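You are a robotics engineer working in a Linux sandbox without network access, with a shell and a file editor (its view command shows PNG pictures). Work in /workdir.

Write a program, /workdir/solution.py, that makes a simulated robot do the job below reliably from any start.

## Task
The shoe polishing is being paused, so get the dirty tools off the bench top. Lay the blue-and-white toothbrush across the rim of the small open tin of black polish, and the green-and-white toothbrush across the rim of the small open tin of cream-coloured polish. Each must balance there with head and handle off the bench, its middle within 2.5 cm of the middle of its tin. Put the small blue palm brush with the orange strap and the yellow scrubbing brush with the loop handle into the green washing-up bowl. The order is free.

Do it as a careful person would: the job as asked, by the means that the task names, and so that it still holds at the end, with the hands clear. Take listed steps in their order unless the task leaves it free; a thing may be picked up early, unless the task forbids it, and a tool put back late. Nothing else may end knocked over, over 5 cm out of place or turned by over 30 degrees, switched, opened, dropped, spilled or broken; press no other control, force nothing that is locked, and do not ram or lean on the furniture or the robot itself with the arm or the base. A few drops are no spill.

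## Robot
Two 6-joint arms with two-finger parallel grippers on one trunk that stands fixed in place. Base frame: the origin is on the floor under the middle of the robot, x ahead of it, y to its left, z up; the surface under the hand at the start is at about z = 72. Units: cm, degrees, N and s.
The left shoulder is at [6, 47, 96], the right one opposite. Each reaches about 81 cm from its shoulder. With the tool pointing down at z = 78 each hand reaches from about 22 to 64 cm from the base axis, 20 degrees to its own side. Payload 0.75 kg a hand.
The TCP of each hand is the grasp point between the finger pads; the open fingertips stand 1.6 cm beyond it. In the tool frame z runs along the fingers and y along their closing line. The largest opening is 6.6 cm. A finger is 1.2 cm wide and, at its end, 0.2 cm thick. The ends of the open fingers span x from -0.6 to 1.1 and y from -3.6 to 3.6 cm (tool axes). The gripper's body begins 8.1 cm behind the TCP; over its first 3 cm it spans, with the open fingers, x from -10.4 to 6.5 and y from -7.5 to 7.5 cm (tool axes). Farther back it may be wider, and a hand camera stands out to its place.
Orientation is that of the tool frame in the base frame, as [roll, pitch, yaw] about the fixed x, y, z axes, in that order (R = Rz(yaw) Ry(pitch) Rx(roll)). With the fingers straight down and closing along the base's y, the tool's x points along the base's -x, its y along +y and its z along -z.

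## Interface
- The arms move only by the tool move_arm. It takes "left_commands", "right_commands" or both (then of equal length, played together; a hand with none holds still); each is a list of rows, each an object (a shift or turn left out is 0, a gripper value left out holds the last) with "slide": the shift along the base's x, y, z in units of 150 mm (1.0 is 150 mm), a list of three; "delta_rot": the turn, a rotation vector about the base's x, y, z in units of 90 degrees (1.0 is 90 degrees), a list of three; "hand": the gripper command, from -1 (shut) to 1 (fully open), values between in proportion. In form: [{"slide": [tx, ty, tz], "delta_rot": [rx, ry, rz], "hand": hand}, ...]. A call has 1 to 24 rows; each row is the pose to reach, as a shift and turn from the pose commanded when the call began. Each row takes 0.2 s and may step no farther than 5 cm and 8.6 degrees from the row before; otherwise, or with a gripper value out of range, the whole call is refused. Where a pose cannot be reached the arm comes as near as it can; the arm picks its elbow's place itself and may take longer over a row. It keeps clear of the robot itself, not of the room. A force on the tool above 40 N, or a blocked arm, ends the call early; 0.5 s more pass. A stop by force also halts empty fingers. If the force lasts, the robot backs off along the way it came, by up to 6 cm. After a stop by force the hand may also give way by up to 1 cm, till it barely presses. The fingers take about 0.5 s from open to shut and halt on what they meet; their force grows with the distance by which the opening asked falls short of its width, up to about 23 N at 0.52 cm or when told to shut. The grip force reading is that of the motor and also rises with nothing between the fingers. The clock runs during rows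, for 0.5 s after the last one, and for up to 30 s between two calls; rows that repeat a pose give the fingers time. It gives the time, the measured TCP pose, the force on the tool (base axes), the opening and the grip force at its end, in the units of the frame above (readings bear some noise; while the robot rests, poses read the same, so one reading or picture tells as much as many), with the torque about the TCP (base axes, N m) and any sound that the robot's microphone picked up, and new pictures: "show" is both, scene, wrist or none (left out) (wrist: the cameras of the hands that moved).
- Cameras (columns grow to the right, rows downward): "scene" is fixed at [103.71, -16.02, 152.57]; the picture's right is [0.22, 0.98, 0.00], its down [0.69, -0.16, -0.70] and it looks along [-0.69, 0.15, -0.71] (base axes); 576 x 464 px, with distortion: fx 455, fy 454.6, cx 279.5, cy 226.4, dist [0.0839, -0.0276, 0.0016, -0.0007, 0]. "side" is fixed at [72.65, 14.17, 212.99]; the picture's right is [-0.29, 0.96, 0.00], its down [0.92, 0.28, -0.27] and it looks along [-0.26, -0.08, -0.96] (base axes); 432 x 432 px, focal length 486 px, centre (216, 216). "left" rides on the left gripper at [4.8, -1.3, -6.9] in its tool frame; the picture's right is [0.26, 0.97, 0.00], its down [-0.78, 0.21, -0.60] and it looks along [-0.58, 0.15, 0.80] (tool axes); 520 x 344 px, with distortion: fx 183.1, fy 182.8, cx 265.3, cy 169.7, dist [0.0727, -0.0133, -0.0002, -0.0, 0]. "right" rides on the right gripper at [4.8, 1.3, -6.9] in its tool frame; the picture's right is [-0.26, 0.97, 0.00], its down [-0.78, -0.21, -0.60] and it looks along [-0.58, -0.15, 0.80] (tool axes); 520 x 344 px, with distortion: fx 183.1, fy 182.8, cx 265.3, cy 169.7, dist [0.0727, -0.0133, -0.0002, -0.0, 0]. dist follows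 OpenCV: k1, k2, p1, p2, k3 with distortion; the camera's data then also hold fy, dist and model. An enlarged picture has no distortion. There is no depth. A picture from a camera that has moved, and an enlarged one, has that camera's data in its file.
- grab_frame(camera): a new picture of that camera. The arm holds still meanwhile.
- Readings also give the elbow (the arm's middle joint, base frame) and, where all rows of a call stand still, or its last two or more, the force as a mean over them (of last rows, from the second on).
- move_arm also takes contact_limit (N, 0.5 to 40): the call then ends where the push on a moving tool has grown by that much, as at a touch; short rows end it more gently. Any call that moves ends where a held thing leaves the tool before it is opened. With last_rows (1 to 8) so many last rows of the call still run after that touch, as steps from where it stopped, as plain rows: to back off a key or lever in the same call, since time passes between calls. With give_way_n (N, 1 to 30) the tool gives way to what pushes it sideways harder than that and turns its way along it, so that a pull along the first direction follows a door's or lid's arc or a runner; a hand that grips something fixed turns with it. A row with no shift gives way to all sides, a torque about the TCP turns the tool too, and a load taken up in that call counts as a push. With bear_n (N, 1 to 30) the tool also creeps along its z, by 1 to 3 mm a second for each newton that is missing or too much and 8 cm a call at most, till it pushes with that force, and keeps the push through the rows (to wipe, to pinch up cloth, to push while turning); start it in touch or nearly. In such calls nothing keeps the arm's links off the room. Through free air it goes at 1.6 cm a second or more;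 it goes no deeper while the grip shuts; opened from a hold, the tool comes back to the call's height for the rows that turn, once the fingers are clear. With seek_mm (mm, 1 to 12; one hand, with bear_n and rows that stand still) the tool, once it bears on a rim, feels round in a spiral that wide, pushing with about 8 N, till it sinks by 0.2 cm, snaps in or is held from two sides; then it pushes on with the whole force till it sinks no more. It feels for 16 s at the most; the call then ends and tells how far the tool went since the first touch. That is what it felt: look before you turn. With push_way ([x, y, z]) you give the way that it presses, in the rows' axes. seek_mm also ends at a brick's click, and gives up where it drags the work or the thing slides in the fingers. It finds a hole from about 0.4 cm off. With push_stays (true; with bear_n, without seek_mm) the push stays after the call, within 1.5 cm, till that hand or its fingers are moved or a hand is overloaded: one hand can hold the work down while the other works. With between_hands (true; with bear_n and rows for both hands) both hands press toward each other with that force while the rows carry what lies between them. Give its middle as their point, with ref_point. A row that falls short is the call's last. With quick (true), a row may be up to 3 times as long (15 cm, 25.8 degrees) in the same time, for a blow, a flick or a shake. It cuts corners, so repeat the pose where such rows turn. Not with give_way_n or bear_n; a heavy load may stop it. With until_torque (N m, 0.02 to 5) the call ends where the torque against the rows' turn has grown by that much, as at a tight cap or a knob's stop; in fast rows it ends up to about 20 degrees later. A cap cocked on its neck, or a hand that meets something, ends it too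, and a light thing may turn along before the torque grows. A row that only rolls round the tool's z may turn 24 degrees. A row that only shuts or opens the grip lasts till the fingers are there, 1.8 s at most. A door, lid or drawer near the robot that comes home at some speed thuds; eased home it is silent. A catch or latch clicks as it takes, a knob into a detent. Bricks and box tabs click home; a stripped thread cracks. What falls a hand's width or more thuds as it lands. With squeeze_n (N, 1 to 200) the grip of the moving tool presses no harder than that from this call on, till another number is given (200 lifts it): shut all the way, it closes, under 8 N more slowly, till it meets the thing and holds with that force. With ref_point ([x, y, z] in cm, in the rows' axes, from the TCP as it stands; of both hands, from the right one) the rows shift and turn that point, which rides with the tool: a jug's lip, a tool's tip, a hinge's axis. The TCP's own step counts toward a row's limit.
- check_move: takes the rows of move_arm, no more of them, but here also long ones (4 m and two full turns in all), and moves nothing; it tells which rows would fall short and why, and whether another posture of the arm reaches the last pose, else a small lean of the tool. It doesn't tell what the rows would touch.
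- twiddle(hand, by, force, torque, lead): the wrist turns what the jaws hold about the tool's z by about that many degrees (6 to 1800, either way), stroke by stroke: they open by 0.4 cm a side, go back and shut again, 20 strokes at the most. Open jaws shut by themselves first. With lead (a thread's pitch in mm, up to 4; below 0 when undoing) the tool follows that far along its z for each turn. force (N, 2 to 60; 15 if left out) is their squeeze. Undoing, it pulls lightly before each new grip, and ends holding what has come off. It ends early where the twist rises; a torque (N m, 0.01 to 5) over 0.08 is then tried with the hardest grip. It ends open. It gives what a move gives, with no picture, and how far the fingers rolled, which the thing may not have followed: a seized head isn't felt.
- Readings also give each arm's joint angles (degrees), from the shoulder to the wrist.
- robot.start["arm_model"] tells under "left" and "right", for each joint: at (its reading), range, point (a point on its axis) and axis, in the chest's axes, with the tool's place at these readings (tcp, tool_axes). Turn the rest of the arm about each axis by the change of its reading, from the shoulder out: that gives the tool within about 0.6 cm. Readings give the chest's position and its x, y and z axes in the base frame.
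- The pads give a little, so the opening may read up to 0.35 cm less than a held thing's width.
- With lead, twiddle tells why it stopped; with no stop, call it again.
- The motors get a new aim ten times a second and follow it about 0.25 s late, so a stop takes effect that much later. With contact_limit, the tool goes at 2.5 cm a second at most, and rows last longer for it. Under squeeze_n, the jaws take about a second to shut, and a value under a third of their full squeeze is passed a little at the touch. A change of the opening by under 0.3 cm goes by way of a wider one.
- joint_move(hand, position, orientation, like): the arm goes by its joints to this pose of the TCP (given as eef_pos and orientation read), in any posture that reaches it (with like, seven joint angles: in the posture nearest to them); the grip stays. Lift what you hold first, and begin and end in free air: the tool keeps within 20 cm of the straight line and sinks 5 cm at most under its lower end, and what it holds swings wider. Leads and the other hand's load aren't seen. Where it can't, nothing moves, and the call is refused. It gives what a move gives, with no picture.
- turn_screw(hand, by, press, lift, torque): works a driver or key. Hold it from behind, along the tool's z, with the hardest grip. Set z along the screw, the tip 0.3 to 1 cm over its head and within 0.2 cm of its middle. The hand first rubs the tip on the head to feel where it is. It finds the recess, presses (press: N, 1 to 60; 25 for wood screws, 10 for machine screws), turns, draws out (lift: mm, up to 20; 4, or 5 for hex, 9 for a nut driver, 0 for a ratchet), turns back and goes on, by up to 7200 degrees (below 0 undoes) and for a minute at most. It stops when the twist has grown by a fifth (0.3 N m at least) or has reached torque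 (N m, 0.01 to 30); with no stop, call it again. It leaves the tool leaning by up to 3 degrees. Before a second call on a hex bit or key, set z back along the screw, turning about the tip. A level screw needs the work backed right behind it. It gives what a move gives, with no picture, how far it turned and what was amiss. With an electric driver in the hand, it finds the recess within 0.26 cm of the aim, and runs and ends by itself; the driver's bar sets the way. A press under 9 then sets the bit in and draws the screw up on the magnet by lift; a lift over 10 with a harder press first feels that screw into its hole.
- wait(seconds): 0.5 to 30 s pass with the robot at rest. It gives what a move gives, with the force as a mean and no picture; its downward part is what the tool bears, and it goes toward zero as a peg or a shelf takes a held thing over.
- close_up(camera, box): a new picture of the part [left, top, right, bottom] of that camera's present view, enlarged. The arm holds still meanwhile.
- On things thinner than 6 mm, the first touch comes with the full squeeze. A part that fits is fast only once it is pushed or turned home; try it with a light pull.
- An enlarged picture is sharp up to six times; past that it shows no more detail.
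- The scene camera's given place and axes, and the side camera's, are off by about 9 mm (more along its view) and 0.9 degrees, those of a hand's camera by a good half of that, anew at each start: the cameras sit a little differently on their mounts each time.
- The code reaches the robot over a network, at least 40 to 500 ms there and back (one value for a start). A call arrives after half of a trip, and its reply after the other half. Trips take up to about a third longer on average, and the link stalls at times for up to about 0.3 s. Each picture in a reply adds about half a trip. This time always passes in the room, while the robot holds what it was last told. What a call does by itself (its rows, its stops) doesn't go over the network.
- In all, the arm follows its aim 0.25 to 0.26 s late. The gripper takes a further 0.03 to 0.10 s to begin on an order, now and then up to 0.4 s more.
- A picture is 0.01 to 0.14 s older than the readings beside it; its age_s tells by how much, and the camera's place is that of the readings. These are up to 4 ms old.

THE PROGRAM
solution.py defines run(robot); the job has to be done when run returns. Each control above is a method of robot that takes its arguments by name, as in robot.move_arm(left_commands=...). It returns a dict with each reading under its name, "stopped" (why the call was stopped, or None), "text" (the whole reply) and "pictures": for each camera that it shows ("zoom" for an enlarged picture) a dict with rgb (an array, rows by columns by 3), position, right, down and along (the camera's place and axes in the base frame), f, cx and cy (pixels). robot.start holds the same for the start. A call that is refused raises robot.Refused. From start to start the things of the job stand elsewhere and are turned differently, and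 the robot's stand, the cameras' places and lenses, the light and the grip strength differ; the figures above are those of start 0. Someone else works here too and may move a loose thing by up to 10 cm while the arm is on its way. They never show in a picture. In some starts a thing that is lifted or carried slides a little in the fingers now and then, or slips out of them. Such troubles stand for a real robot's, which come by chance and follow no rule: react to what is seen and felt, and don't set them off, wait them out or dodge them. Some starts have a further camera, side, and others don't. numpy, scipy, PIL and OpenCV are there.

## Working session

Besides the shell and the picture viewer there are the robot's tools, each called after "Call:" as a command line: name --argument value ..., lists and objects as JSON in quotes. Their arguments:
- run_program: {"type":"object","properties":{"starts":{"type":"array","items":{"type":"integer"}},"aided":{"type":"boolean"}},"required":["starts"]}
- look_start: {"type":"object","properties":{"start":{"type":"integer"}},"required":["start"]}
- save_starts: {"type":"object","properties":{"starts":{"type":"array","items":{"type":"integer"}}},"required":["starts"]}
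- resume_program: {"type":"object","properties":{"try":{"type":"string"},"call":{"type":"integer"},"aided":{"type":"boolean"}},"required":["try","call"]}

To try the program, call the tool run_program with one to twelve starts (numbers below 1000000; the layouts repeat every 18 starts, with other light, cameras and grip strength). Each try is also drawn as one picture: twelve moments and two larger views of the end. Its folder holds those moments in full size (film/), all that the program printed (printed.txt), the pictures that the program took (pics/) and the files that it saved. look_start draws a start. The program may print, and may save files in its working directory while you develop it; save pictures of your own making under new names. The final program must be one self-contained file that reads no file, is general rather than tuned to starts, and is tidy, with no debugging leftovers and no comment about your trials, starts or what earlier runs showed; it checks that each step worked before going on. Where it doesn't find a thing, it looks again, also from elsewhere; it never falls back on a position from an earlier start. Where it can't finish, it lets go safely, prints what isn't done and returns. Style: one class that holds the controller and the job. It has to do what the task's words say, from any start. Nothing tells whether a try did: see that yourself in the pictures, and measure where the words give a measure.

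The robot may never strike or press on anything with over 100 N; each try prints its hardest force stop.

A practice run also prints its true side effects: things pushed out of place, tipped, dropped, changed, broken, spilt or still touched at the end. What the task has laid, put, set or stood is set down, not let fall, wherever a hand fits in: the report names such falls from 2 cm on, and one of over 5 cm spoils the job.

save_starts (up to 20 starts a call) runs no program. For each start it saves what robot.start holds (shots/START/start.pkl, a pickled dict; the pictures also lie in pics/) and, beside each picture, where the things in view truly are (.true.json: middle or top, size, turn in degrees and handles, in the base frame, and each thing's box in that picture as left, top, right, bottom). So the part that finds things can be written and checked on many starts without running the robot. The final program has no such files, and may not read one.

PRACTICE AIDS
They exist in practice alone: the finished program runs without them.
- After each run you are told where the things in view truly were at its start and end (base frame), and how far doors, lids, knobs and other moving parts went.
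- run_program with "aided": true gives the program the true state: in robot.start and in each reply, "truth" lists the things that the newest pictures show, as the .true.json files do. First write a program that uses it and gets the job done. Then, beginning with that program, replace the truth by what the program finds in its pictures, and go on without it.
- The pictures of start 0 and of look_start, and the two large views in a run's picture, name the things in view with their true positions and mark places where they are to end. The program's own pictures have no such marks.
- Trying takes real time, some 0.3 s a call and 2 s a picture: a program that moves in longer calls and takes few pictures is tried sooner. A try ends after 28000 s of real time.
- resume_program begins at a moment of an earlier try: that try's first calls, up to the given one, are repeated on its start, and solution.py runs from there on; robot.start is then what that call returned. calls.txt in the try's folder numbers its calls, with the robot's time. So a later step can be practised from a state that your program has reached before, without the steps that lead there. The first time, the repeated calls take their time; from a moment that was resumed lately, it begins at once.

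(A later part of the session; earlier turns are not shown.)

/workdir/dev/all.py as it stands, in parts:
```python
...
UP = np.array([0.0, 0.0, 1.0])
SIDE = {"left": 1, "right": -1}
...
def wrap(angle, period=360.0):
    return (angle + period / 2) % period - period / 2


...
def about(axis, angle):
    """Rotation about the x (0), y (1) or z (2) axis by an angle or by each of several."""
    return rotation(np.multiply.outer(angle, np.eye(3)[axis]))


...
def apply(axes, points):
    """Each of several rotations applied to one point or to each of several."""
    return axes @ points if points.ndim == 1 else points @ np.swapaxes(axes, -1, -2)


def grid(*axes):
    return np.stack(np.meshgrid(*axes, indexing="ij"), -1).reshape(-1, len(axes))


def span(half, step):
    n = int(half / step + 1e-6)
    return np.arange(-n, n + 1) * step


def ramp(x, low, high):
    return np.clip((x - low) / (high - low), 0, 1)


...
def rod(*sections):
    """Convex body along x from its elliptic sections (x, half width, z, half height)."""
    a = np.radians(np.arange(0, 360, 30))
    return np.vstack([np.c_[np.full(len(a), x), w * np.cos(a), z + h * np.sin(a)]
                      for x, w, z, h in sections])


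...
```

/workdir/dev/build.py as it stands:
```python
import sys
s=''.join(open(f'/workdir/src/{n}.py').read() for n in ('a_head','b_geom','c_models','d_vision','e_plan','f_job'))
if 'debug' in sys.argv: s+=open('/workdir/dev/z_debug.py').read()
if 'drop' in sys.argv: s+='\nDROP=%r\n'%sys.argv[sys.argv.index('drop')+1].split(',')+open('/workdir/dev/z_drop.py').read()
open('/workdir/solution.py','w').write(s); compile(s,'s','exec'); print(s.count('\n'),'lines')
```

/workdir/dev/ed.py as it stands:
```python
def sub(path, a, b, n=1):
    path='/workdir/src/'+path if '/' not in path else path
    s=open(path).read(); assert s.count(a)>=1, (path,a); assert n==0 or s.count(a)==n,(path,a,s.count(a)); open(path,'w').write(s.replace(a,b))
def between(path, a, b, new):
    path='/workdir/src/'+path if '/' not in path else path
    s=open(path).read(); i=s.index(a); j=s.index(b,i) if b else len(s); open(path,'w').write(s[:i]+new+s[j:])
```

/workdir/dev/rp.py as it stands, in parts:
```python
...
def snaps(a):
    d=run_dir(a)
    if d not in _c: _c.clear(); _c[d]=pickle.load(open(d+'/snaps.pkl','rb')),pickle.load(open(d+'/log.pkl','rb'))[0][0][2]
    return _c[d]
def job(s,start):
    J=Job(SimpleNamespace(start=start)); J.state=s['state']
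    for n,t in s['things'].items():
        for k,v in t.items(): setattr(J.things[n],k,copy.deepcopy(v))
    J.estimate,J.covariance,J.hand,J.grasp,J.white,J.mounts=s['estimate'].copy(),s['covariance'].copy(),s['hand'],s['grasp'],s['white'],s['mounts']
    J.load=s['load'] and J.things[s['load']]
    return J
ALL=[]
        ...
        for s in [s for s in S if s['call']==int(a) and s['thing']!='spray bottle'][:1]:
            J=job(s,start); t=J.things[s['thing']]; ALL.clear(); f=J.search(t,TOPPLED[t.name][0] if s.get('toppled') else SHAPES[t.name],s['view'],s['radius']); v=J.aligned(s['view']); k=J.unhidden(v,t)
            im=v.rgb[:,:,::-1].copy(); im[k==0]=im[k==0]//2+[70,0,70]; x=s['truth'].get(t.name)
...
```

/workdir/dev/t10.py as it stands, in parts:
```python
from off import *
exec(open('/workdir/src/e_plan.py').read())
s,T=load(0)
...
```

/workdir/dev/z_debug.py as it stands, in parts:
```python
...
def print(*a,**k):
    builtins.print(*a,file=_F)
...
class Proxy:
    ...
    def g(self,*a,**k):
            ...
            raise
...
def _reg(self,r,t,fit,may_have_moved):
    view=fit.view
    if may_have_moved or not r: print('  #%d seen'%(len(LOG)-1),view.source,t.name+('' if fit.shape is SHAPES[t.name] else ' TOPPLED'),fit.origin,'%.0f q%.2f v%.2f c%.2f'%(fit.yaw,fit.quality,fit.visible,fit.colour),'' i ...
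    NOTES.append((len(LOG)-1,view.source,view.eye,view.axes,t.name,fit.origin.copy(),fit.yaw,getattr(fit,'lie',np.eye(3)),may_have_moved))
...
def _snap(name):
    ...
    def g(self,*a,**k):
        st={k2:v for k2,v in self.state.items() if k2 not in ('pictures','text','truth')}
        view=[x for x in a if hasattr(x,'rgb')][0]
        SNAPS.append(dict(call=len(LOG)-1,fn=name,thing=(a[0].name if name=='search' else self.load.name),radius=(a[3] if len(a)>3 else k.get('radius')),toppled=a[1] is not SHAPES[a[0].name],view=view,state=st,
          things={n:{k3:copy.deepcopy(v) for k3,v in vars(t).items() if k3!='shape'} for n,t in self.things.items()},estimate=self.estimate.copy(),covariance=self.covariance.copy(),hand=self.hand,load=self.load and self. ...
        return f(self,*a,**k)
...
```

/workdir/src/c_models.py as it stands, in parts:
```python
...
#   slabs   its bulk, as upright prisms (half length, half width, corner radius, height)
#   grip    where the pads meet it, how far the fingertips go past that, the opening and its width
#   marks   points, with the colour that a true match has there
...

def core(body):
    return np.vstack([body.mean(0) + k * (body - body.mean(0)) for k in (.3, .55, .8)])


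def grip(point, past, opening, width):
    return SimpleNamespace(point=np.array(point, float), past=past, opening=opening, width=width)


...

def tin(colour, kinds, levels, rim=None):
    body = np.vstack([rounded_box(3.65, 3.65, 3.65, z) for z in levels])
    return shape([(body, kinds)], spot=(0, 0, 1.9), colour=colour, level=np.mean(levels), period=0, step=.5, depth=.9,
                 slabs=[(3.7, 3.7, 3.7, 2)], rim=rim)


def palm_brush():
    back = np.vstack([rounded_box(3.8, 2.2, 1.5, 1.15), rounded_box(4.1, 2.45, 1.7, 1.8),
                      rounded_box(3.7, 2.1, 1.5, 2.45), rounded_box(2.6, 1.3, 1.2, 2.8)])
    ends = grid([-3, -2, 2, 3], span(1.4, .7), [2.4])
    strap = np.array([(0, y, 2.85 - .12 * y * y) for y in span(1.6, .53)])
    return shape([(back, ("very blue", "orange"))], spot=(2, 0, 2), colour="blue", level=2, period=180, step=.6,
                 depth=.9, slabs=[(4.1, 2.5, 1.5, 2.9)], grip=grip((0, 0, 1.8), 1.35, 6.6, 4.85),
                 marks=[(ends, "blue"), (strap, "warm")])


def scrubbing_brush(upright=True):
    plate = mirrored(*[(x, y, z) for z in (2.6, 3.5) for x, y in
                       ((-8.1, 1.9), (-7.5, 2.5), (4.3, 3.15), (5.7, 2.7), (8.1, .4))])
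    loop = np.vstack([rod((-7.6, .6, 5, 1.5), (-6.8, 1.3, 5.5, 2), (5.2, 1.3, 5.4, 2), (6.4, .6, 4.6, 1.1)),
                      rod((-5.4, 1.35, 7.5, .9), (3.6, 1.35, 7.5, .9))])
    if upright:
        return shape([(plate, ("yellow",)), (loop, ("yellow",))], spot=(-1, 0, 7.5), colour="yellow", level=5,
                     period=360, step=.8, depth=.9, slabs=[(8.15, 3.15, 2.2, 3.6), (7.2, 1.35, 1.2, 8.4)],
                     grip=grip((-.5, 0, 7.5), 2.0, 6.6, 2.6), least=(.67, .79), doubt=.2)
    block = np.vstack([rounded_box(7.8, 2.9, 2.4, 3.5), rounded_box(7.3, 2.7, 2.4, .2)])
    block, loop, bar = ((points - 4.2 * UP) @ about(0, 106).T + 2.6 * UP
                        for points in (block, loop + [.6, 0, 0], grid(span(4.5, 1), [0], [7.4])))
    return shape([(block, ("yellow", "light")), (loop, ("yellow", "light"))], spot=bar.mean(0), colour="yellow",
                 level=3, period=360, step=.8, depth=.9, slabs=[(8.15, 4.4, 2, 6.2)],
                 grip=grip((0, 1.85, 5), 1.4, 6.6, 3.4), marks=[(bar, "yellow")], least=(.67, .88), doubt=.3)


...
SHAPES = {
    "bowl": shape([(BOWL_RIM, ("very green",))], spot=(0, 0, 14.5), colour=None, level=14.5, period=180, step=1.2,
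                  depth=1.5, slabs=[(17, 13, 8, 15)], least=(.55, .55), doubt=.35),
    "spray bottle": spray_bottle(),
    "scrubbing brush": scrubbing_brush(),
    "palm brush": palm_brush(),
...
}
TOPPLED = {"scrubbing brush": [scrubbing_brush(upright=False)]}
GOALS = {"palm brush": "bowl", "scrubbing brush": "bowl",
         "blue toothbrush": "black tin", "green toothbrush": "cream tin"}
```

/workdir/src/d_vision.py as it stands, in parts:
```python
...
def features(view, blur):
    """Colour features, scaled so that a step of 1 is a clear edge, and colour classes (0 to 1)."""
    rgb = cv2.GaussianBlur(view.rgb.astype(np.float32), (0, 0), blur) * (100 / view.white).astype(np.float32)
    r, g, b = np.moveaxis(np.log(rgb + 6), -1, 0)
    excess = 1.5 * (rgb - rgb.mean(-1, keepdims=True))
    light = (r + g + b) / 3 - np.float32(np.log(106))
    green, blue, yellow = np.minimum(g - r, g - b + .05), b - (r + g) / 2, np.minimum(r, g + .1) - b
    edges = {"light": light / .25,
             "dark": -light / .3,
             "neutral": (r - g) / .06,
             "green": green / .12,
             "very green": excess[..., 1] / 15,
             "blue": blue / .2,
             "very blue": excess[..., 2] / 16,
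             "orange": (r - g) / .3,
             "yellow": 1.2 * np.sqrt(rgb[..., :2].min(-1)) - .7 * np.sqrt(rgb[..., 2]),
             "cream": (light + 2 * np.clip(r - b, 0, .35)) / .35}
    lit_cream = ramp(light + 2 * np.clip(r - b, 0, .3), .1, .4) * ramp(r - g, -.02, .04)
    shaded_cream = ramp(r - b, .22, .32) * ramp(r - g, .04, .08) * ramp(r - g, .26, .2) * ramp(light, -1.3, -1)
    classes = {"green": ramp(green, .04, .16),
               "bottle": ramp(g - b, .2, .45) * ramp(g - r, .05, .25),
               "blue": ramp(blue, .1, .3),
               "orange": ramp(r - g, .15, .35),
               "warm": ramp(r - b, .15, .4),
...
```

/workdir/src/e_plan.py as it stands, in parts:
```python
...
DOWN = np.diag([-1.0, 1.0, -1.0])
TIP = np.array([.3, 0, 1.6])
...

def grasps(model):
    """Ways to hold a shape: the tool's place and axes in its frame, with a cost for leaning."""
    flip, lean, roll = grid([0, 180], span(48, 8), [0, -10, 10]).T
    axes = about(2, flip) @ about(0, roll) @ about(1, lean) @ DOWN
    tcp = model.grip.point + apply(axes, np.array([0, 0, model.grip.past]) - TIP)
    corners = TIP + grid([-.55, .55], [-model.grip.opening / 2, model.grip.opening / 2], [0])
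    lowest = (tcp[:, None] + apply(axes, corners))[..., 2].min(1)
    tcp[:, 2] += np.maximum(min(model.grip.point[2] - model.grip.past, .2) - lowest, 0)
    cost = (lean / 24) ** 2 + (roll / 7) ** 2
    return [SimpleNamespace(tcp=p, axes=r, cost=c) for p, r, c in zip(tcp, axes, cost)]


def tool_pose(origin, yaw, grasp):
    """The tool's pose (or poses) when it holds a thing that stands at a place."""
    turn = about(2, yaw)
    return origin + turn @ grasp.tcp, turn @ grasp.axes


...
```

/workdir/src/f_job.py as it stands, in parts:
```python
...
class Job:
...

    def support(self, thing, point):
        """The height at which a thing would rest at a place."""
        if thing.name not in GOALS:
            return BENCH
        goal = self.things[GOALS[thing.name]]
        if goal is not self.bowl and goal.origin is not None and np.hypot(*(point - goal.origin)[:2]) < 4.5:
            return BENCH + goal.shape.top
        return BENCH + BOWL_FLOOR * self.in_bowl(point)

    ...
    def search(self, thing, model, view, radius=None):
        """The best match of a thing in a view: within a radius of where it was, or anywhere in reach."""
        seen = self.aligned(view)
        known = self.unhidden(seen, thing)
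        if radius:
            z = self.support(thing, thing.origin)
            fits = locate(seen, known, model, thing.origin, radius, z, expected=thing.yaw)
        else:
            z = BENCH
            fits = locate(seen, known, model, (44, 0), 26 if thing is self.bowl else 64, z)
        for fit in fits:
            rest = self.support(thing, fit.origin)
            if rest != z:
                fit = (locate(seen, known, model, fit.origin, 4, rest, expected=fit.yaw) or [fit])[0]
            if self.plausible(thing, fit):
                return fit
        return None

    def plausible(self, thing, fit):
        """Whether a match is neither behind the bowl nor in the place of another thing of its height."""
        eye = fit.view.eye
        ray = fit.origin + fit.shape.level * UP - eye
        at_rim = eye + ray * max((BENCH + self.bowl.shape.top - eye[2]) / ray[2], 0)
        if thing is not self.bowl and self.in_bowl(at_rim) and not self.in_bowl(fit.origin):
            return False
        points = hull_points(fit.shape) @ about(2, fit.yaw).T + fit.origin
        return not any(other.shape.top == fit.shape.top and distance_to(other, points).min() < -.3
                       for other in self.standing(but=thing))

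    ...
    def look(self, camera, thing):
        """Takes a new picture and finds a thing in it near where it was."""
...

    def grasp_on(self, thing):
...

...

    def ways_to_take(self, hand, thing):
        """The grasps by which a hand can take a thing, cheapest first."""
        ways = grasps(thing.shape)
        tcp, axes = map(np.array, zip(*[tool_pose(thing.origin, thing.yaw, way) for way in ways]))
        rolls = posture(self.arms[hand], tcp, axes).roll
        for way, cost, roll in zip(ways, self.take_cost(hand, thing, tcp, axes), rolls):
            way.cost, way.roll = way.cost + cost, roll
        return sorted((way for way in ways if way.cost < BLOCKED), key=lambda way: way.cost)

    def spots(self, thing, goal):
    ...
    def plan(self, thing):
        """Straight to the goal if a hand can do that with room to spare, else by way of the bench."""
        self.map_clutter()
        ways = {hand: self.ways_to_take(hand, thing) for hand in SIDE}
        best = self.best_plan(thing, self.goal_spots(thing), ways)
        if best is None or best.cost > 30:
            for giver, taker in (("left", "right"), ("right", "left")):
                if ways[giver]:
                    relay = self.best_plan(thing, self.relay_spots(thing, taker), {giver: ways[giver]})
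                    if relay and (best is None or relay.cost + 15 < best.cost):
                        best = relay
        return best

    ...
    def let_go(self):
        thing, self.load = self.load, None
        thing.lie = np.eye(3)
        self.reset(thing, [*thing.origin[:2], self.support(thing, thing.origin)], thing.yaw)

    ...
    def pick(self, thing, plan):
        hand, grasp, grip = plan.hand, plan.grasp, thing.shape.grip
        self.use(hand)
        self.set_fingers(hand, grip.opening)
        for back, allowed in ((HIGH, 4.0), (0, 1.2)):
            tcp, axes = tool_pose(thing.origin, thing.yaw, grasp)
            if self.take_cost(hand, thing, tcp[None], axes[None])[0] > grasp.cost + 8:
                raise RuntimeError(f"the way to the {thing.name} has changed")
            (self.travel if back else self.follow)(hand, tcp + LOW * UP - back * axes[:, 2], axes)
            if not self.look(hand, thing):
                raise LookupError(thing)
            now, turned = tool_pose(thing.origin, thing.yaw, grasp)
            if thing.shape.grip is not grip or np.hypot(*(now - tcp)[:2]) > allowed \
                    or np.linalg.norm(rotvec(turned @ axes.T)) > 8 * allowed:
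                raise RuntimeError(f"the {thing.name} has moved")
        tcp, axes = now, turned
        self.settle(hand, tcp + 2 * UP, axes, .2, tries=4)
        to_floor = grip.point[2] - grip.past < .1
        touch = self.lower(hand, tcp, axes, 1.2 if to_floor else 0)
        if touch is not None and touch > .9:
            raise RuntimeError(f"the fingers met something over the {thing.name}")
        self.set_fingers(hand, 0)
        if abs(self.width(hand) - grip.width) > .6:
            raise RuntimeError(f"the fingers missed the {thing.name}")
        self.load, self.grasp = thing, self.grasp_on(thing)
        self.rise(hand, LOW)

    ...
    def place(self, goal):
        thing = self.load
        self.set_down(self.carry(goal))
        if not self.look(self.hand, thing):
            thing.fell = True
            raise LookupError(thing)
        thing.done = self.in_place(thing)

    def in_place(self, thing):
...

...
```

View /workdir/dev/a.png

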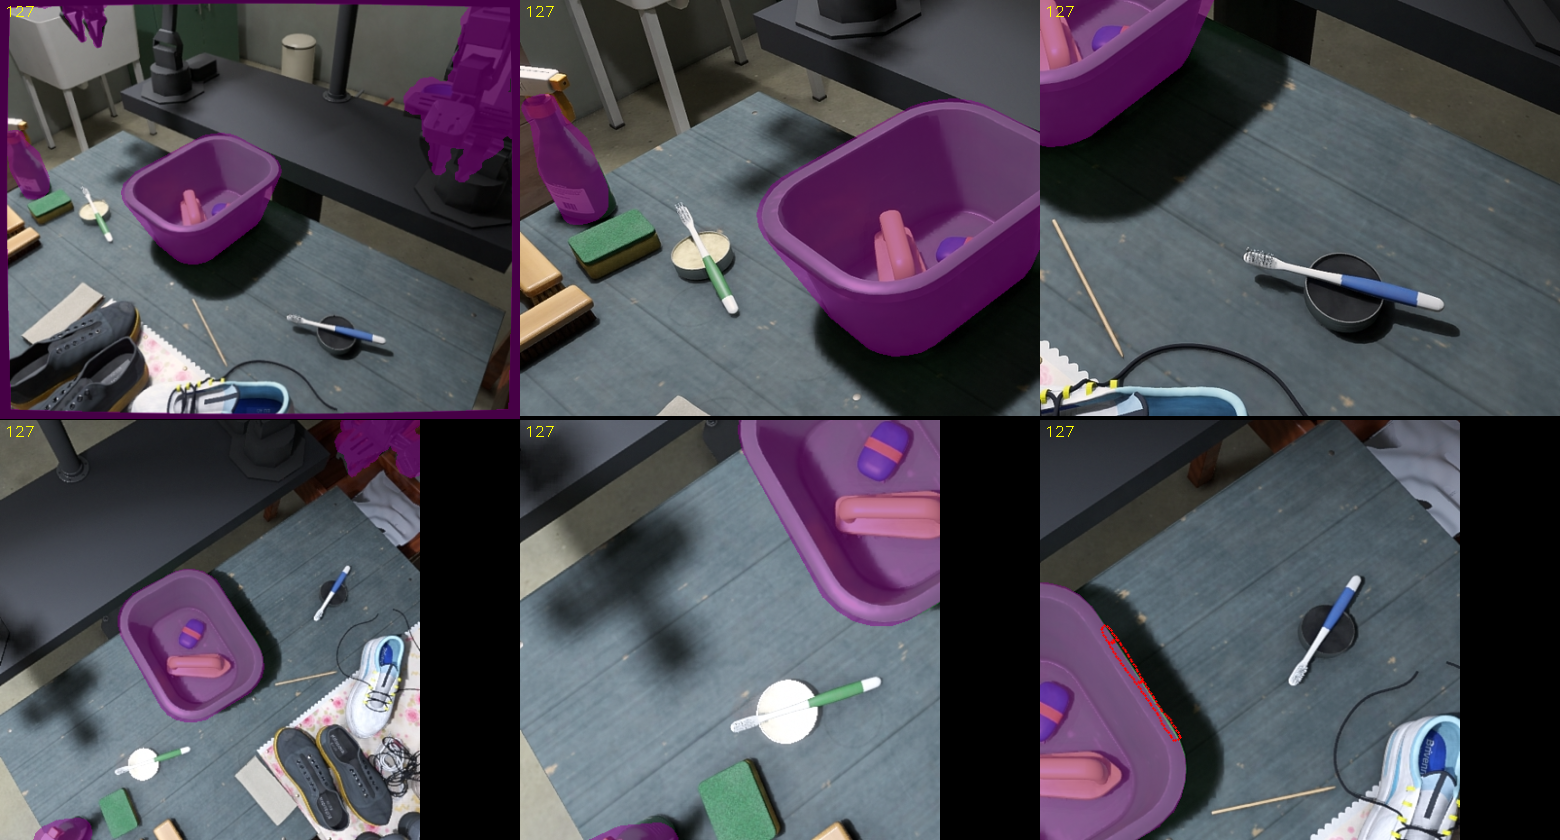

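```bash
cd /workdir/dev; export OMP_NUM_THREADS=1; cp -r ../src ../src_bak4; python3 - <<'E'
from ed import *
between('c_models.py','#   grip    where','def core(','''#   grip    where the pads meet it, how far the fingertips go past that, the opening, its width
#           and how far along it the grip may be shifted
#   marks   points, with the colour that a true match has there
#   rim     points on a bright line
#   least   the lowest edge quality and colour share of a match that is believed in a new place
#   doubt   how far off a good match may be
#   pitch   how steeply it leans on something, with one end on the bench

def shape(parts, spot, colour, level, period, step, depth, slabs, grip=None, marks=None, rim=None,
          least=(.67, .55), doubt=.12, pitch=0):
    if marks is None:
        marks = [(core(parts[0][0]), colour)] if colour else []
    return SimpleNamespace(parts=parts, spot=np.array(spot, float), colour=colour, level=level,
                           period=period, step=step, depth=depth, slabs=slabs, grip=grip, marks=marks,
                           rim=rim, least=least, doubt=doubt, pitch=pitch,
                           top=max(slab[3] for slab in slabs))


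''')
between('c_models.py','def grip(','def tin(','''def grip(point, past, opening, width, slack):
    return SimpleNamespace(point=np.array(point, float), past=past, opening=opening, width=width, slack=slack)


def toothbrush(colour, pitch=0):
    lift = 9.5 * np.sin(np.radians(abs(pitch)))
    handle, butt, neck, head, ends, spot, held = (np.array(points) @ about(1, pitch).T + lift * UP for points in (
        rod((-6.9, .66, .45, .45), (-4.5, .73, .45, .45), (-2, .65, .45, .42), (0, .5, .42, .35)),
        rod((-9.5, .2, .45, .15), (-9, .58, .45, .4), (-6.9, .66, .45, .45)),
        rod((0, .5, .42, .35), (5.8, .35, .35, .25)),
        rod((5.4, .35, .35, .25), (6.3, .62, .6, .55), (9.4, .55, .6, .55)),
        grid([-8.6, -8, 2, 4, 6, 7, 8], [0], [.5]), (-3.5, 0, .5), (-1.6, 0, .45)))
    parts = [(handle, (colour,))] + [(part, ("light",)) for part in (butt, neck, head)]
    return shape(parts, spot, colour, level=.5 + lift, period=360, step=.4, depth=.55,
                 slabs=[(9.5, .7, .6, 1.3 + 2 * lift)], grip=grip(held, 1.0 if pitch else .45, 3.8, 1.25, 2.5),
                 marks=[(core(handle), colour), (ends, "pale")], least=(.58, .6), pitch=pitch)


''')
sub('c_models.py','''grip=grip((0, 0, 1.8), 1.35, 6.6, 4.85),
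                 marks=[(ends, "blue"), (strap, "warm")])''','''grip=grip((0, 0, 1.8), 1.35, 6.6, 4.85, 1.5),
                 marks=[(ends, "blue"), (strap, "warm")], least=(.72, .75))''')
sub('c_models.py','2.0, 6.6, 2.6)','2.0, 6.6, 2.6, 3)')
sub('c_models.py','1.4, 6.6, 3.4)','1.4, 6.6, 3.4, 3)')
sub('c_models.py','''TOPPLED = {"scrubbing brush": [scrubbing_brush(upright=False)]}''','''FALLEN = {"scrubbing brush": [scrubbing_brush(upright=False)],
          "blue toothbrush": [toothbrush("blue", pitch) for pitch in (-11, 11)],
          "green toothbrush": [toothbrush("green", pitch) for pitch in (-11, 11)]}''')
sub('d_vision.py','''    excess = 1.5 * (rgb - rgb.mean(-1, keepdims=True))
''','''    root = np.sqrt(rgb)
''')
sub('d_vision.py','excess[..., 1] / 15','(rgb[..., 1] - rgb.mean(-1)) / 10')
sub('d_vision.py','excess[..., 2] / 16','(root[..., 2] - root[..., :2].mean(-1)) / .55')
sub('d_vision.py','1.2 * np.sqrt(rgb[..., :2].min(-1)) - .7 * np.sqrt(rgb[..., 2])','1.2 * root[..., :2].min(-1) - .7 * root[..., 2]')
sub('d_vision.py','''               "warm":''','''               "pale": ramp(np.maximum(green, blue), .3, .18),
               "warm":''')
between('e_plan.py','def grasps(','def tool_pose(','''def grasps(model, awkward=False):
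    """Ways to hold a shape: the tool's place and axes in its frame, with a cost for leaning.

    Awkward ones lean farther, lie off the middle, or are askew and turn it as the fingers shut."""
    held, k = model.grip, int(awkward)
    flip, lean, roll, skew, shift = grid([0, 180], span(48 + 8 * k, 8), span(10 + 10 * k, 10),
                                         span(20 * k, 10), span(k, 1)).T
    axes = about(2, flip + skew) @ about(0, roll) @ about(1, lean) @ DOWN
    tcp = held.point + np.outer(shift, [held.slack, 0, 0]) + apply(axes, held.past * UP - TIP)
    corners = TIP + grid([-.55, .55], [-held.opening / 2, held.opening / 2], [0])
    lowest = (tcp[:, None] + apply(axes, corners))[..., 2].min(1)
    tcp[:, 2] += np.maximum(min(held.point[2] - held.past, .2) - lowest, 0)
    cost = (lean / 24) ** 2 + (roll / 7) ** 2 + (skew / 7) ** 2 + 4 * shift ** 2
    return [SimpleNamespace(tcp=p, axes=r, skew=s, cost=c) for p, r, s, c in zip(tcp, axes, skew, cost)]


''')
f='f_job.py'
sub(f,'TOPPLED','FALLEN')
sub(f,'''    def support(self, thing, point):
        """The height at which a thing would rest at a place."""
        if thing.name not in GOALS:
''','''    def support(self, thing, model, point):
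        """The height at which a thing of some shape would rest at a place."""
        if thing.name not in GOALS or model.pitch:
''')
sub(f,'self.support(thing, thing.origin)\n            fits','self.support(thing, model, thing.origin)\n            fits')
sub(f,'self.support(thing, fit.origin)','self.support(thing, model, fit.origin)')
sub(f,'self.support(thing, thing.origin)]','self.support(thing, thing.shape, thing.origin)]')
sub(f,'''        """Whether a match is neither behind the bowl nor in the place of another thing of its height."""
''','''        """Whether a match isn't behind the bowl, in another thing's place, or leaning on nothing."""
        if fit.shape.pitch:
            along, across, _ = (self.things[GOALS[thing.name]].origin - fit.origin) @ about(2, fit.yaw)
            return abs(across) < 4 and 2.3 - abs(across) < -np.sign(fit.shape.pitch) * along < 13
''')
sub(f,'''    def ways_to_take(self, hand, thing):
        """The grasps by which a hand can take a thing, cheapest first."""
        ways = grasps(thing.shape)
''','''    def ways_to_take(self, hand, thing, awkward=False):
        """The best grasps by which a hand can take a thing, cheapest first."""
        ways = grasps(thing.shape, awkward)
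''')
sub(f,'key=lambda way: way.cost)\n','key=lambda way: way.cost)[:80]\n')
sub(f,'''        ways = {hand: self.ways_to_take(hand, thing) for hand in SIDE}
''','''        ways = {hand: self.ways_to_take(hand, thing) for hand in SIDE}
        if not any(ways.values()):
            ways = {hand: self.ways_to_take(hand, thing, awkward=True) for hand in SIDE}
''')
sub(f,'touch > .9:','touch > min(grip.past + .45, 1.5):')
sub(f,'''        self.load, self.grasp = thing, self.grasp_on(thing)
''','''        thing.yaw += grasp.skew
        if thing.shape.pitch:
            level = SHAPES[thing.name]
            thing.origin[2] += thing.shape.level - level.level
            thing.lie, thing.shape = about(1, thing.shape.pitch), level
        self.load, self.grasp = thing, self.grasp_on(thing)
''')
sub(f,'''        if not self.look(self.hand, thing):
            thing.fell = True
            raise LookupError(thing)
        thing.done = self.in_place(thing)
''','''        found = self.look(self.hand, thing)
        thing.done = found and self.in_place(thing)
        thing.fell = thing.fell or not thing.done
        if not found:
            raise LookupError(thing)
''')
# dev
sub('/workdir/dev/z_debug.py',"toppled=a[1] is not SHAPES[a[0].name]","toppled=([SHAPES[a[0].name]]+FALLEN.get(a[0].name,[])).index(a[1])")
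sub('/workdir/dev/z_debug.py',"else ' TOPPLED')","else ' TOPPLED%d'%fit.shape.pitch)")
for p in ('rp','reg'): sub(f'/workdir/dev/{p}.py',"TOPPLED[t.name][0] if s.get('toppled')","FALLEN[t.name][s['toppled']-1] if s.get('toppled')")
E
sed -i 's/\.index(a\[1\])/.__iter__().__class__ and [m is a[1] for m in [SHAPES[a[0].name]]+FALLEN.get(a[0].name,[])].index(True)/' z_debug.py; python3 - <<'E'
from ed import *
import re
s=open('z_debug.py').read(); i=s.index('toppled='); j=s.index(',view=view')
open('z_debug.py','w').write(s[:i]+"toppled=[m is a[1] for m in [SHAPES[a[0].name]]+FALLEN.get(a[0].name,[])].index(True)"+s[j:])
E
cat > tmpv.py <<'E'
from rp import *
S,start=snaps('013_start36')
for s in S:
    if s['thing']=='green toothbrush' and s['call'] in (120,127,):
      for m in [SHAPES[s['thing']]]+FALLEN[s['thing']]:
        J=job(s,start); t=J.things[s['thing']]; ALL.clear(); f=J.search(t,m,s['view'],s['radius']); x=s['truth'][t.name]
        print(s['call'],s['view'].source,m.pitch,['%s%s %.0f q%.2f v%.2f c%.2f'%('*' if g is f else '',g.origin[:2]-x['centre'][:2],wrap(g.yaw-x['yaw'],t.shape.period or 1),g.quality,g.visible,g.colour) for g in ALL if g.quality>.55])
E
python3 tmpv.py; cat z_drop.py
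```

```text
120 right 0 ['[-0.15 -1.48] 3 q0.60 v0.92 c0.89', '*[ 0.04 -0.9 ] 2 q0.66 v0.90 c0.92', '[1.85 5.55] -176 q0.63 v0.60 c0.92', '[1.84 6.39] -174 q0.64 v0.50 c0.98']
120 right -11 ['*[ 0.18 -0.48] 1 q0.71 v0.90 c1.00', '[1.9  5.65] -174 q0.62 v0.59 c0.92']
120 right 11 ['[-0.24 -1.9 ] 4 q0.56 v0.94 c0.83', '[-0.01 -1.15] 4 q0.66 v0.90 c0.92', '*[1.96 5.76] -178 q0.65 v0.59 c0.99', '[1.63 5.93] -174 q0.63 v0.55 c0.99']
127 scene 0 []
127 scene -11 ['[-0.36 -0.79] -0 q0.64 v1.00 c0.66']
127 scene 11 []
127 scene 0 ['[-1.8 -4.2] -2 q0.58 v1.00 c0.68', '[-0.31 -0.14] 178 q0.56 v1.00 c0.24']
127 scene -11 ['*[-0.3  -0.55] -0 q0.73 v1.00 c0.69', '[-20.19  37.99] 159 q0.61 v0.11 c0.00']
127 scene 11 ['[-0.33 -0.67] -2 q0.60 v1.00 c0.79']
127 scene 0 ['[-31.07  30.72] 22 q0.59 v0.51 c0.29']
127 scene -11 ['[-29.48  31.91] 32 q0.59 v0.51 c0.42']
127 scene 11 ['[-29.27  31.7 ] 14 q0.60 v0.49 c0.00']
127 side 0 ['[-0.14 -0.64] -0 q0.62 v1.00 c0.94', '*[-0.05 -0.4 ] -0 q0.63 v1.00 c0.94']
127 side -11 ['*[-0.06 -0.46] -0 q0.63 v1.00 c0.94', '[-11.44  38.77] 102 q0.56 v0.46 c0.31']
127 side 11 ['[-0.02 -0.29] -0 q0.60 v1.00 c0.94', '[-16.8   39.17] -79 q0.81 v0.26 c0.00']
127 side 0 ['[-0.02 -0.53] -0 q0.63 v1.00 c1.00', '[ 0.   -0.51] -0 q0.63 v1.00 c1.00', '*[ 0.03 -0.36] -0 q0.64 v1.00 c0.99']
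127 side -11 ['[ 0.03 -0.37] -0 q0.64 v1.00 c1.00', '*[ 0.03 -0.39] -0 q0.64 v1.00 c1.00']
127 side 11 ['[ 0.13 -0.14] -0 q0.60 v1.00 c1.00', '[ 0.14 -0.14] -0 q0.60 v1.00 c1.00']
127 side 0 ['[-16.18  39.17] -76 q0.72 v0.41 c0.00', '[-16.53  39.15] 104 q0.84 v0.37 c0.00']
127 side -11 ['[-18.18  38.9 ] 102 q0.83 v0.36 c0.00', '[-18.82  38.98] -74 q0.71 v0.38 c0.00']
127 side 11 ['[-16.07  38.75] -79 q0.76 v0.41 c0.00', '[-14.47  38.65] 108 q0.71 v0.45 c0.00']

# ---- development: let go of things during the carry
_send=Job.send; _drop={}
def _send2(self,hand,rows):
    if not hasattr(self,'rng'): self.rng=np.random.default_rng(int(abs(sum(self.robot.start['left_eef_pos'])+sum(self.robot.start['pictures']['scene']['position']))*1000))
    t=self.load
    if t and hand==self.hand and len(rows)>7 and t.origin[2]>BENCH+(10 if t.shape.top>2 else 0)*0 and 'slide' in rows[0] and t.name in DROP and t.name not in _drop and t.origin[2]>BENCH+2.5 and self.rng.random()<(1 if t.shape.top>2 else 1):
        _drop[t.name]=1; i=int(self.rng.integers(len(rows)-5,len(rows)-2))
        rows=[dict(r,delta_rot=(about(2,t.yaw)[:,0]*min(k,i)*4.5/90).tolist()) for k,r in enumerate(rows[:i+1])]; rows+=[dict(rows[-1]),dict(rows[-1])]; rows[i]['hand']=min(2*(self.width(hand)+1.6)/OPEN-1,1); rows+= [dict(rows[-1]),dict(rows[-1],hand=-1),dict(rows[-1]),dict(rows[-1]),dict(rows[-1])][:24-len(rows)]
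        print('!! DROP',t.name,'#%d'%len(LOG))
    return _send(self,hand,rows)
Job.send=_send2
```

```bash
cd /workdir/dev; export OMP_NUM_THREADS=1; time python3 reg.py 007 008 009 013 2>&1 | cut -c1-150 | tail -90
```

```text
bowl              fixed n664 found 648  med 0.35 p90 0.76 max 4.1  yaw p90 2
scrubbing brush   hand  n137 found 136  med 0.44 p90 0.90 max 1.5  yaw p90 2
scrubbing brush   fixed n318 found 306  med 0.34 p90 1.48 max 9.5  yaw p90 2
palm brush        hand  n181 found 157  med 0.47 p90 0.89 max 2.1  yaw p90 4
palm brush        fixed n312 found 262  med 0.36 p90 1.19 max 4.3  yaw p90 7
blue toothbrush   hand  n138 found 136  med 0.30 p90 0.63 max 0.9  yaw p90 3
blue toothbrush   fixed n318 found 226  med 0.39 p90 1.34 max 4.2  yaw p90 1
green toothbrush  hand  n142 found 140  med 0.36 p90 0.80 max 2.9  yaw p90 2
green toothbrush  fixed n320 found 214  med 0.37 p90 1.58 max 4.1  yaw p90 1
black tin         hand  n 42 found  42  med 0.19 p90 0.47 max 0.6  yaw p90 0
black tin         fixed n318 found 226  med 0.49 p90 1.31 max 3.8  yaw p90 0
cream tin         hand  n 52 found  51  med 0.33 p90 1.25 max 1.5  yaw p90 0
cream tin         fixed n354 found 241  med 0.39 p90 1.33 max 4.1  yaw p90 0
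007_start12 148 palm brush scene 14 [ -0.02   0.33 -13.5 ] [0.96 0.65 0.97]
007_start5 0 scrubbing brush scene None [-2.52 -4.78  0.48] [0.9  1.   0.99]
008_start14 16 palm brush left 14 [ 0.84 -1.85  0.65] [0.89 1.   0.9 ]
008_start14 21 palm brush left 14 [ 0.72 -1.74 -2.56] [0.89 1.   0.9 ]
008_start14 26 palm brush left 14 [ 0.85 -1.86 -2.75] [0.89 1.   0.9 ]
008_start14 31 palm brush left 14 [ 0.81 -1.85 -1.83] [0.88 1.   0.89]
008_start14 36 palm brush left 14 [ 0.81 -1.91 -1.82] [0.88 1.   0.89]
008_start14 41 palm brush left 14 [ 0.86 -1.89 -1.7 ] [0.88 1.   0.89]
008_start14 46 palm brush left 14 [ 0.83 -1.69 -1.94] [0.89 1.   0.9 ]
008_start14 52 scrubbing brush right 14 None None
008_start14 168 green toothbrush right 14 [ 2.35  1.49 -0.5 ] [0.77 0.94 0.82]
008_start14 173 green toothbrush right 14 [1.27 1.12 0.  ] [0.84 0.7  0.94]
008_start14 209 green toothbrush right 14 [ 2.47  1.43 -0.37] [0.74 0.89 0.81]
008_start14 212 green toothbrush right 14 [1.18 1.23 0.  ] [0.85 0.68 1.  ]
008_start14 214 green toothbrush right 14 [ 2.37  1.74 -0.08] [0.78 0.74 0.84]
008_start14 267 green toothbrush right 14 [ 1.37  0.72 -0.47] [0.79 0.86 1.  ]
008_start14 269 green toothbrush right 14 [1.77 1.57 0.52] [0.73 0.89 0.91]
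008_start18 80 blue toothbrush left 14 None None
008_start21 0 scrubbing brush scene None [  1.69   3.25 176.5 ] [0.85 0.87 1.  ]
009_start13 91 blue toothbrush left 14 None None
009_start29 146 scrubbing brush scene 14 [  -0.99    4.92 -119.5 ] [0.69 0.29 0.74]
009_start32 139 cream tin right 14 None None
013_start33 143 scrubbing brush scene 14 [  0.78  -1.89 -36.98] [0.93 0.38 1.  ]
013_start33 143 scrubbing brush scene 14 [  1.36  -1.55 -37.48] [0.95 0.33 1.  ]
013_start34 9 palm brush left 14 [ -0.77  -1.88 -73.98] [0.93 0.38 1.  ]
013_start34 25 palm brush left None None None
013_start34 31 palm brush left None None None
013_start34 34 palm brush left None None None
013_start34 38 palm brush right None None None
013_start34 41 palm brush right None None None
013_start34 44 palm brush right None None None
013_start34 47 palm brush right None None None
013_start34 161 palm brush right 18 None None
013_start34 172 palm brush left None None None
013_start34 178 palm brush left None None None
013_start34 181 palm brush left None None None
013_start34 185 palm brush right None None None
013_start34 188 palm brush right None None None
013_start34 191 palm brush right None None None
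013_start34 194 palm brush right None None None
013_start34 204 palm brush right 18 None None
013_start34 215 palm brush left None None None
013_start34 221 palm brush left None None None
013_start34 224 palm brush left None None None
013_start34 228 palm brush right None None None
013_start34 231 palm brush right None None None
013_start34 234 palm brush right None None None
013_start34 237 palm brush right None None None
013_start35 152 palm brush scene 14 [ 3.51 -1.14 31.5 ] [0.99 0.24 1.  ]
013_start35 152 palm brush side 14 [  0.32  -0.07 -13.48] [0.95 0.92 0.94]
013_start36 134 scrubbing brush scene 14 [  -1.08   -1.81 -174.5 ] [0.85 0.26 1.  ]
013_start36 137 green toothbrush right 18 None None
013_start36 151 scrubbing brush scene 14 [  -1.16   -1.98 -174.5 ] [0.84 0.26 1.  ]
013_start36 154 green toothbrush right 18 None None
013_start36 168 scrubbing brush scene 14 [ -0.55  -2.98 171.  ] [0.75 0.26 1.  ]
013_start38 149 palm brush scene 14 [ 0.27  0.55 22.  ] [0.97 0.27 0.93]
013_start38 149 scrubbing brush scene 14 [  1.82   9.3  130.02] [0.72 0.27 1.  ]
013_start39 185 palm brush scene 14 [  0.25  -1.66 -49.5 ] [0.98 0.29 0.96]
013_start40 9 palm brush left 14 None None
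013_start40 155 palm brush scene 14 [ 0.15  0.37 12.52] [0.99 0.26 1.  ]
013_start40 155 palm brush scene 14 [ 0.15  0.55 12.52] [0.98 0.25 0.99]
013_start44 143 palm brush scene 14 [-0.11  0.57 13.75] [0.98 0.3  1.  ]
real	7m5.884s
user	13m20.829s
sys	0m32.138s
```

```bash
cd /workdir; python3 dev/build.py debug
```

```text
1451 lines
```

Call:
run_program --starts '[34,36]' --aided true

```text
start 34: the program ran to its end; ended at 659 s after 526 calls; force stops 0; side effects: none; picture: runs/014_start34/film.png
truly, at the start (base frame, cm): toothbrush middle [38.2, 37.9, 72.8], turned -90.0 degrees; tin of black polish middle [52.3, 29.6, 73.0], turned 1.0 degrees; toothbrush middle [41.8, -44.4, 72.8], turned -90.0 degrees; tin of clear polish middle [52.8, -29.5, 73.0], turned 128.0 degrees; blue palm brush middle [27.5, 24.6, 73.4], turned 10.0 degrees; washing up bowl middle [35.0, 0.8, 79.5], turned -94.0 degrees; scrubbing brush middle [32.2, -24.0, 76.2], turned -161.0 degrees; shoe cleaner spray trigger middle [55.9, -48.1, 90.0], turned to -0.0 degrees (shut 0.0, open 20.0)
truly, at the end (base frame, cm): toothbrush middle [51.8, 29.1, 74.8], turned -100.0 degrees; tin of black polish middle [52.3, 29.6, 73.0], turned 1.0 degrees; toothbrush middle [52.0, -30.1, 74.8], turned -109.0 degrees; tin of clear polish middle [53.0, -29.4, 73.0], turned 130.0 degrees; blue palm brush middle [38.1, 8.2, 73.8], turned -154.0 degrees; washing up bowl middle [35.0, 0.8, 79.5], turned -94.0 degrees; scrubbing brush middle [32.0, -3.0, 76.6], turned -94.0 degrees; shoe cleaner spray trigger middle [55.9, -48.1, 90.0], turned to -0.0 degrees (shut 0.0, open 20.0); shoe cleaner spray middle [57.0, -51.0, 83.2], turned -70.0 degrees; sponge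 middle [60.0, -40.0, 73.6]
truly, parts that move: shoe cleaner spray trigger turns from 0 (shut) to 20 (open) degrees: -0 at the start, -0 to -0 on the way, -0 at the end
!! #7 pick lost palm brush
!! #57 pick  the fingers missed the palm brush
!! #106 pick  the fingers missed the palm brush
!! #157 pick  the fingers missed the palm brush
!! #207 pick  the fingers missed the palm brush
!! #257 pick  the fingers missed the palm brush
!! #307 pick  the fingers missed the palm brush
!! #357 pick  the fingers missed the palm brush
REVIEW ['palm brush']
REVIEW []

start 36: the program ran to its end; ended at 219 s after 140 calls; force stops 0; side effects: none; picture: runs/014_start36/film.png
truly, at the start (base frame, cm): toothbrush middle [41.6, 25.9, 72.8], turned -90.0 degrees; tin of black polish middle [48.0, 38.3, 73.0], turned 102.0 degrees; toothbrush middle [42.9, -40.1, 72.8], turned -90.0 degrees; tin of clear polish middle [54.3, -29.2, 73.0], turned -44.0 degrees; blue palm brush middle [34.0, 40.1, 73.4], turned -28.0 degrees; washing up bowl middle [38.8, -3.0, 79.5], turned 175.0 degrees; scrubbing brush middle [32.7, -33.6, 76.2], turned -47.0 degrees; shoe cleaner spray trigger middle [56.0, -48.1, 90.0], turned to -0.0 degrees (shut 0.0, open 20.0)
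truly, at the end (base frame, cm): toothbrush middle [48.1, 37.9, 74.8], turned -70.0 degrees; tin of black polish middle [48.0, 38.3, 73.0], turned 102.0 degrees; toothbrush middle [53.4, -29.3, 74.8], turned -121.0 degrees; tin of clear polish middle [54.3, -29.2, 73.0], turned -43.0 degrees; blue palm brush middle [34.4, -0.3, 73.8], turned -66.0 degrees; washing up bowl middle [38.8, -3.0, 79.5], turned 175.0 degrees; scrubbing brush middle [43.0, -4.0, 76.6], turned 53.0 degrees; shoe cleaner spray trigger middle [56.0, -48.1, 90.0], turned to -0.0 degrees (shut 0.0, open 20.0); shoe cleaner spray middle [57.0, -51.0, 83.2], turned -70.0 degrees; sponge middle [60.0, -40.0, 73.6]
truly, parts that move: shoe cleaner spray trigger turns from 0 (shut) to 20 (open) degrees: -0 at the start, -0 to -0 on the way, -0 at the end
REVIEW []
```

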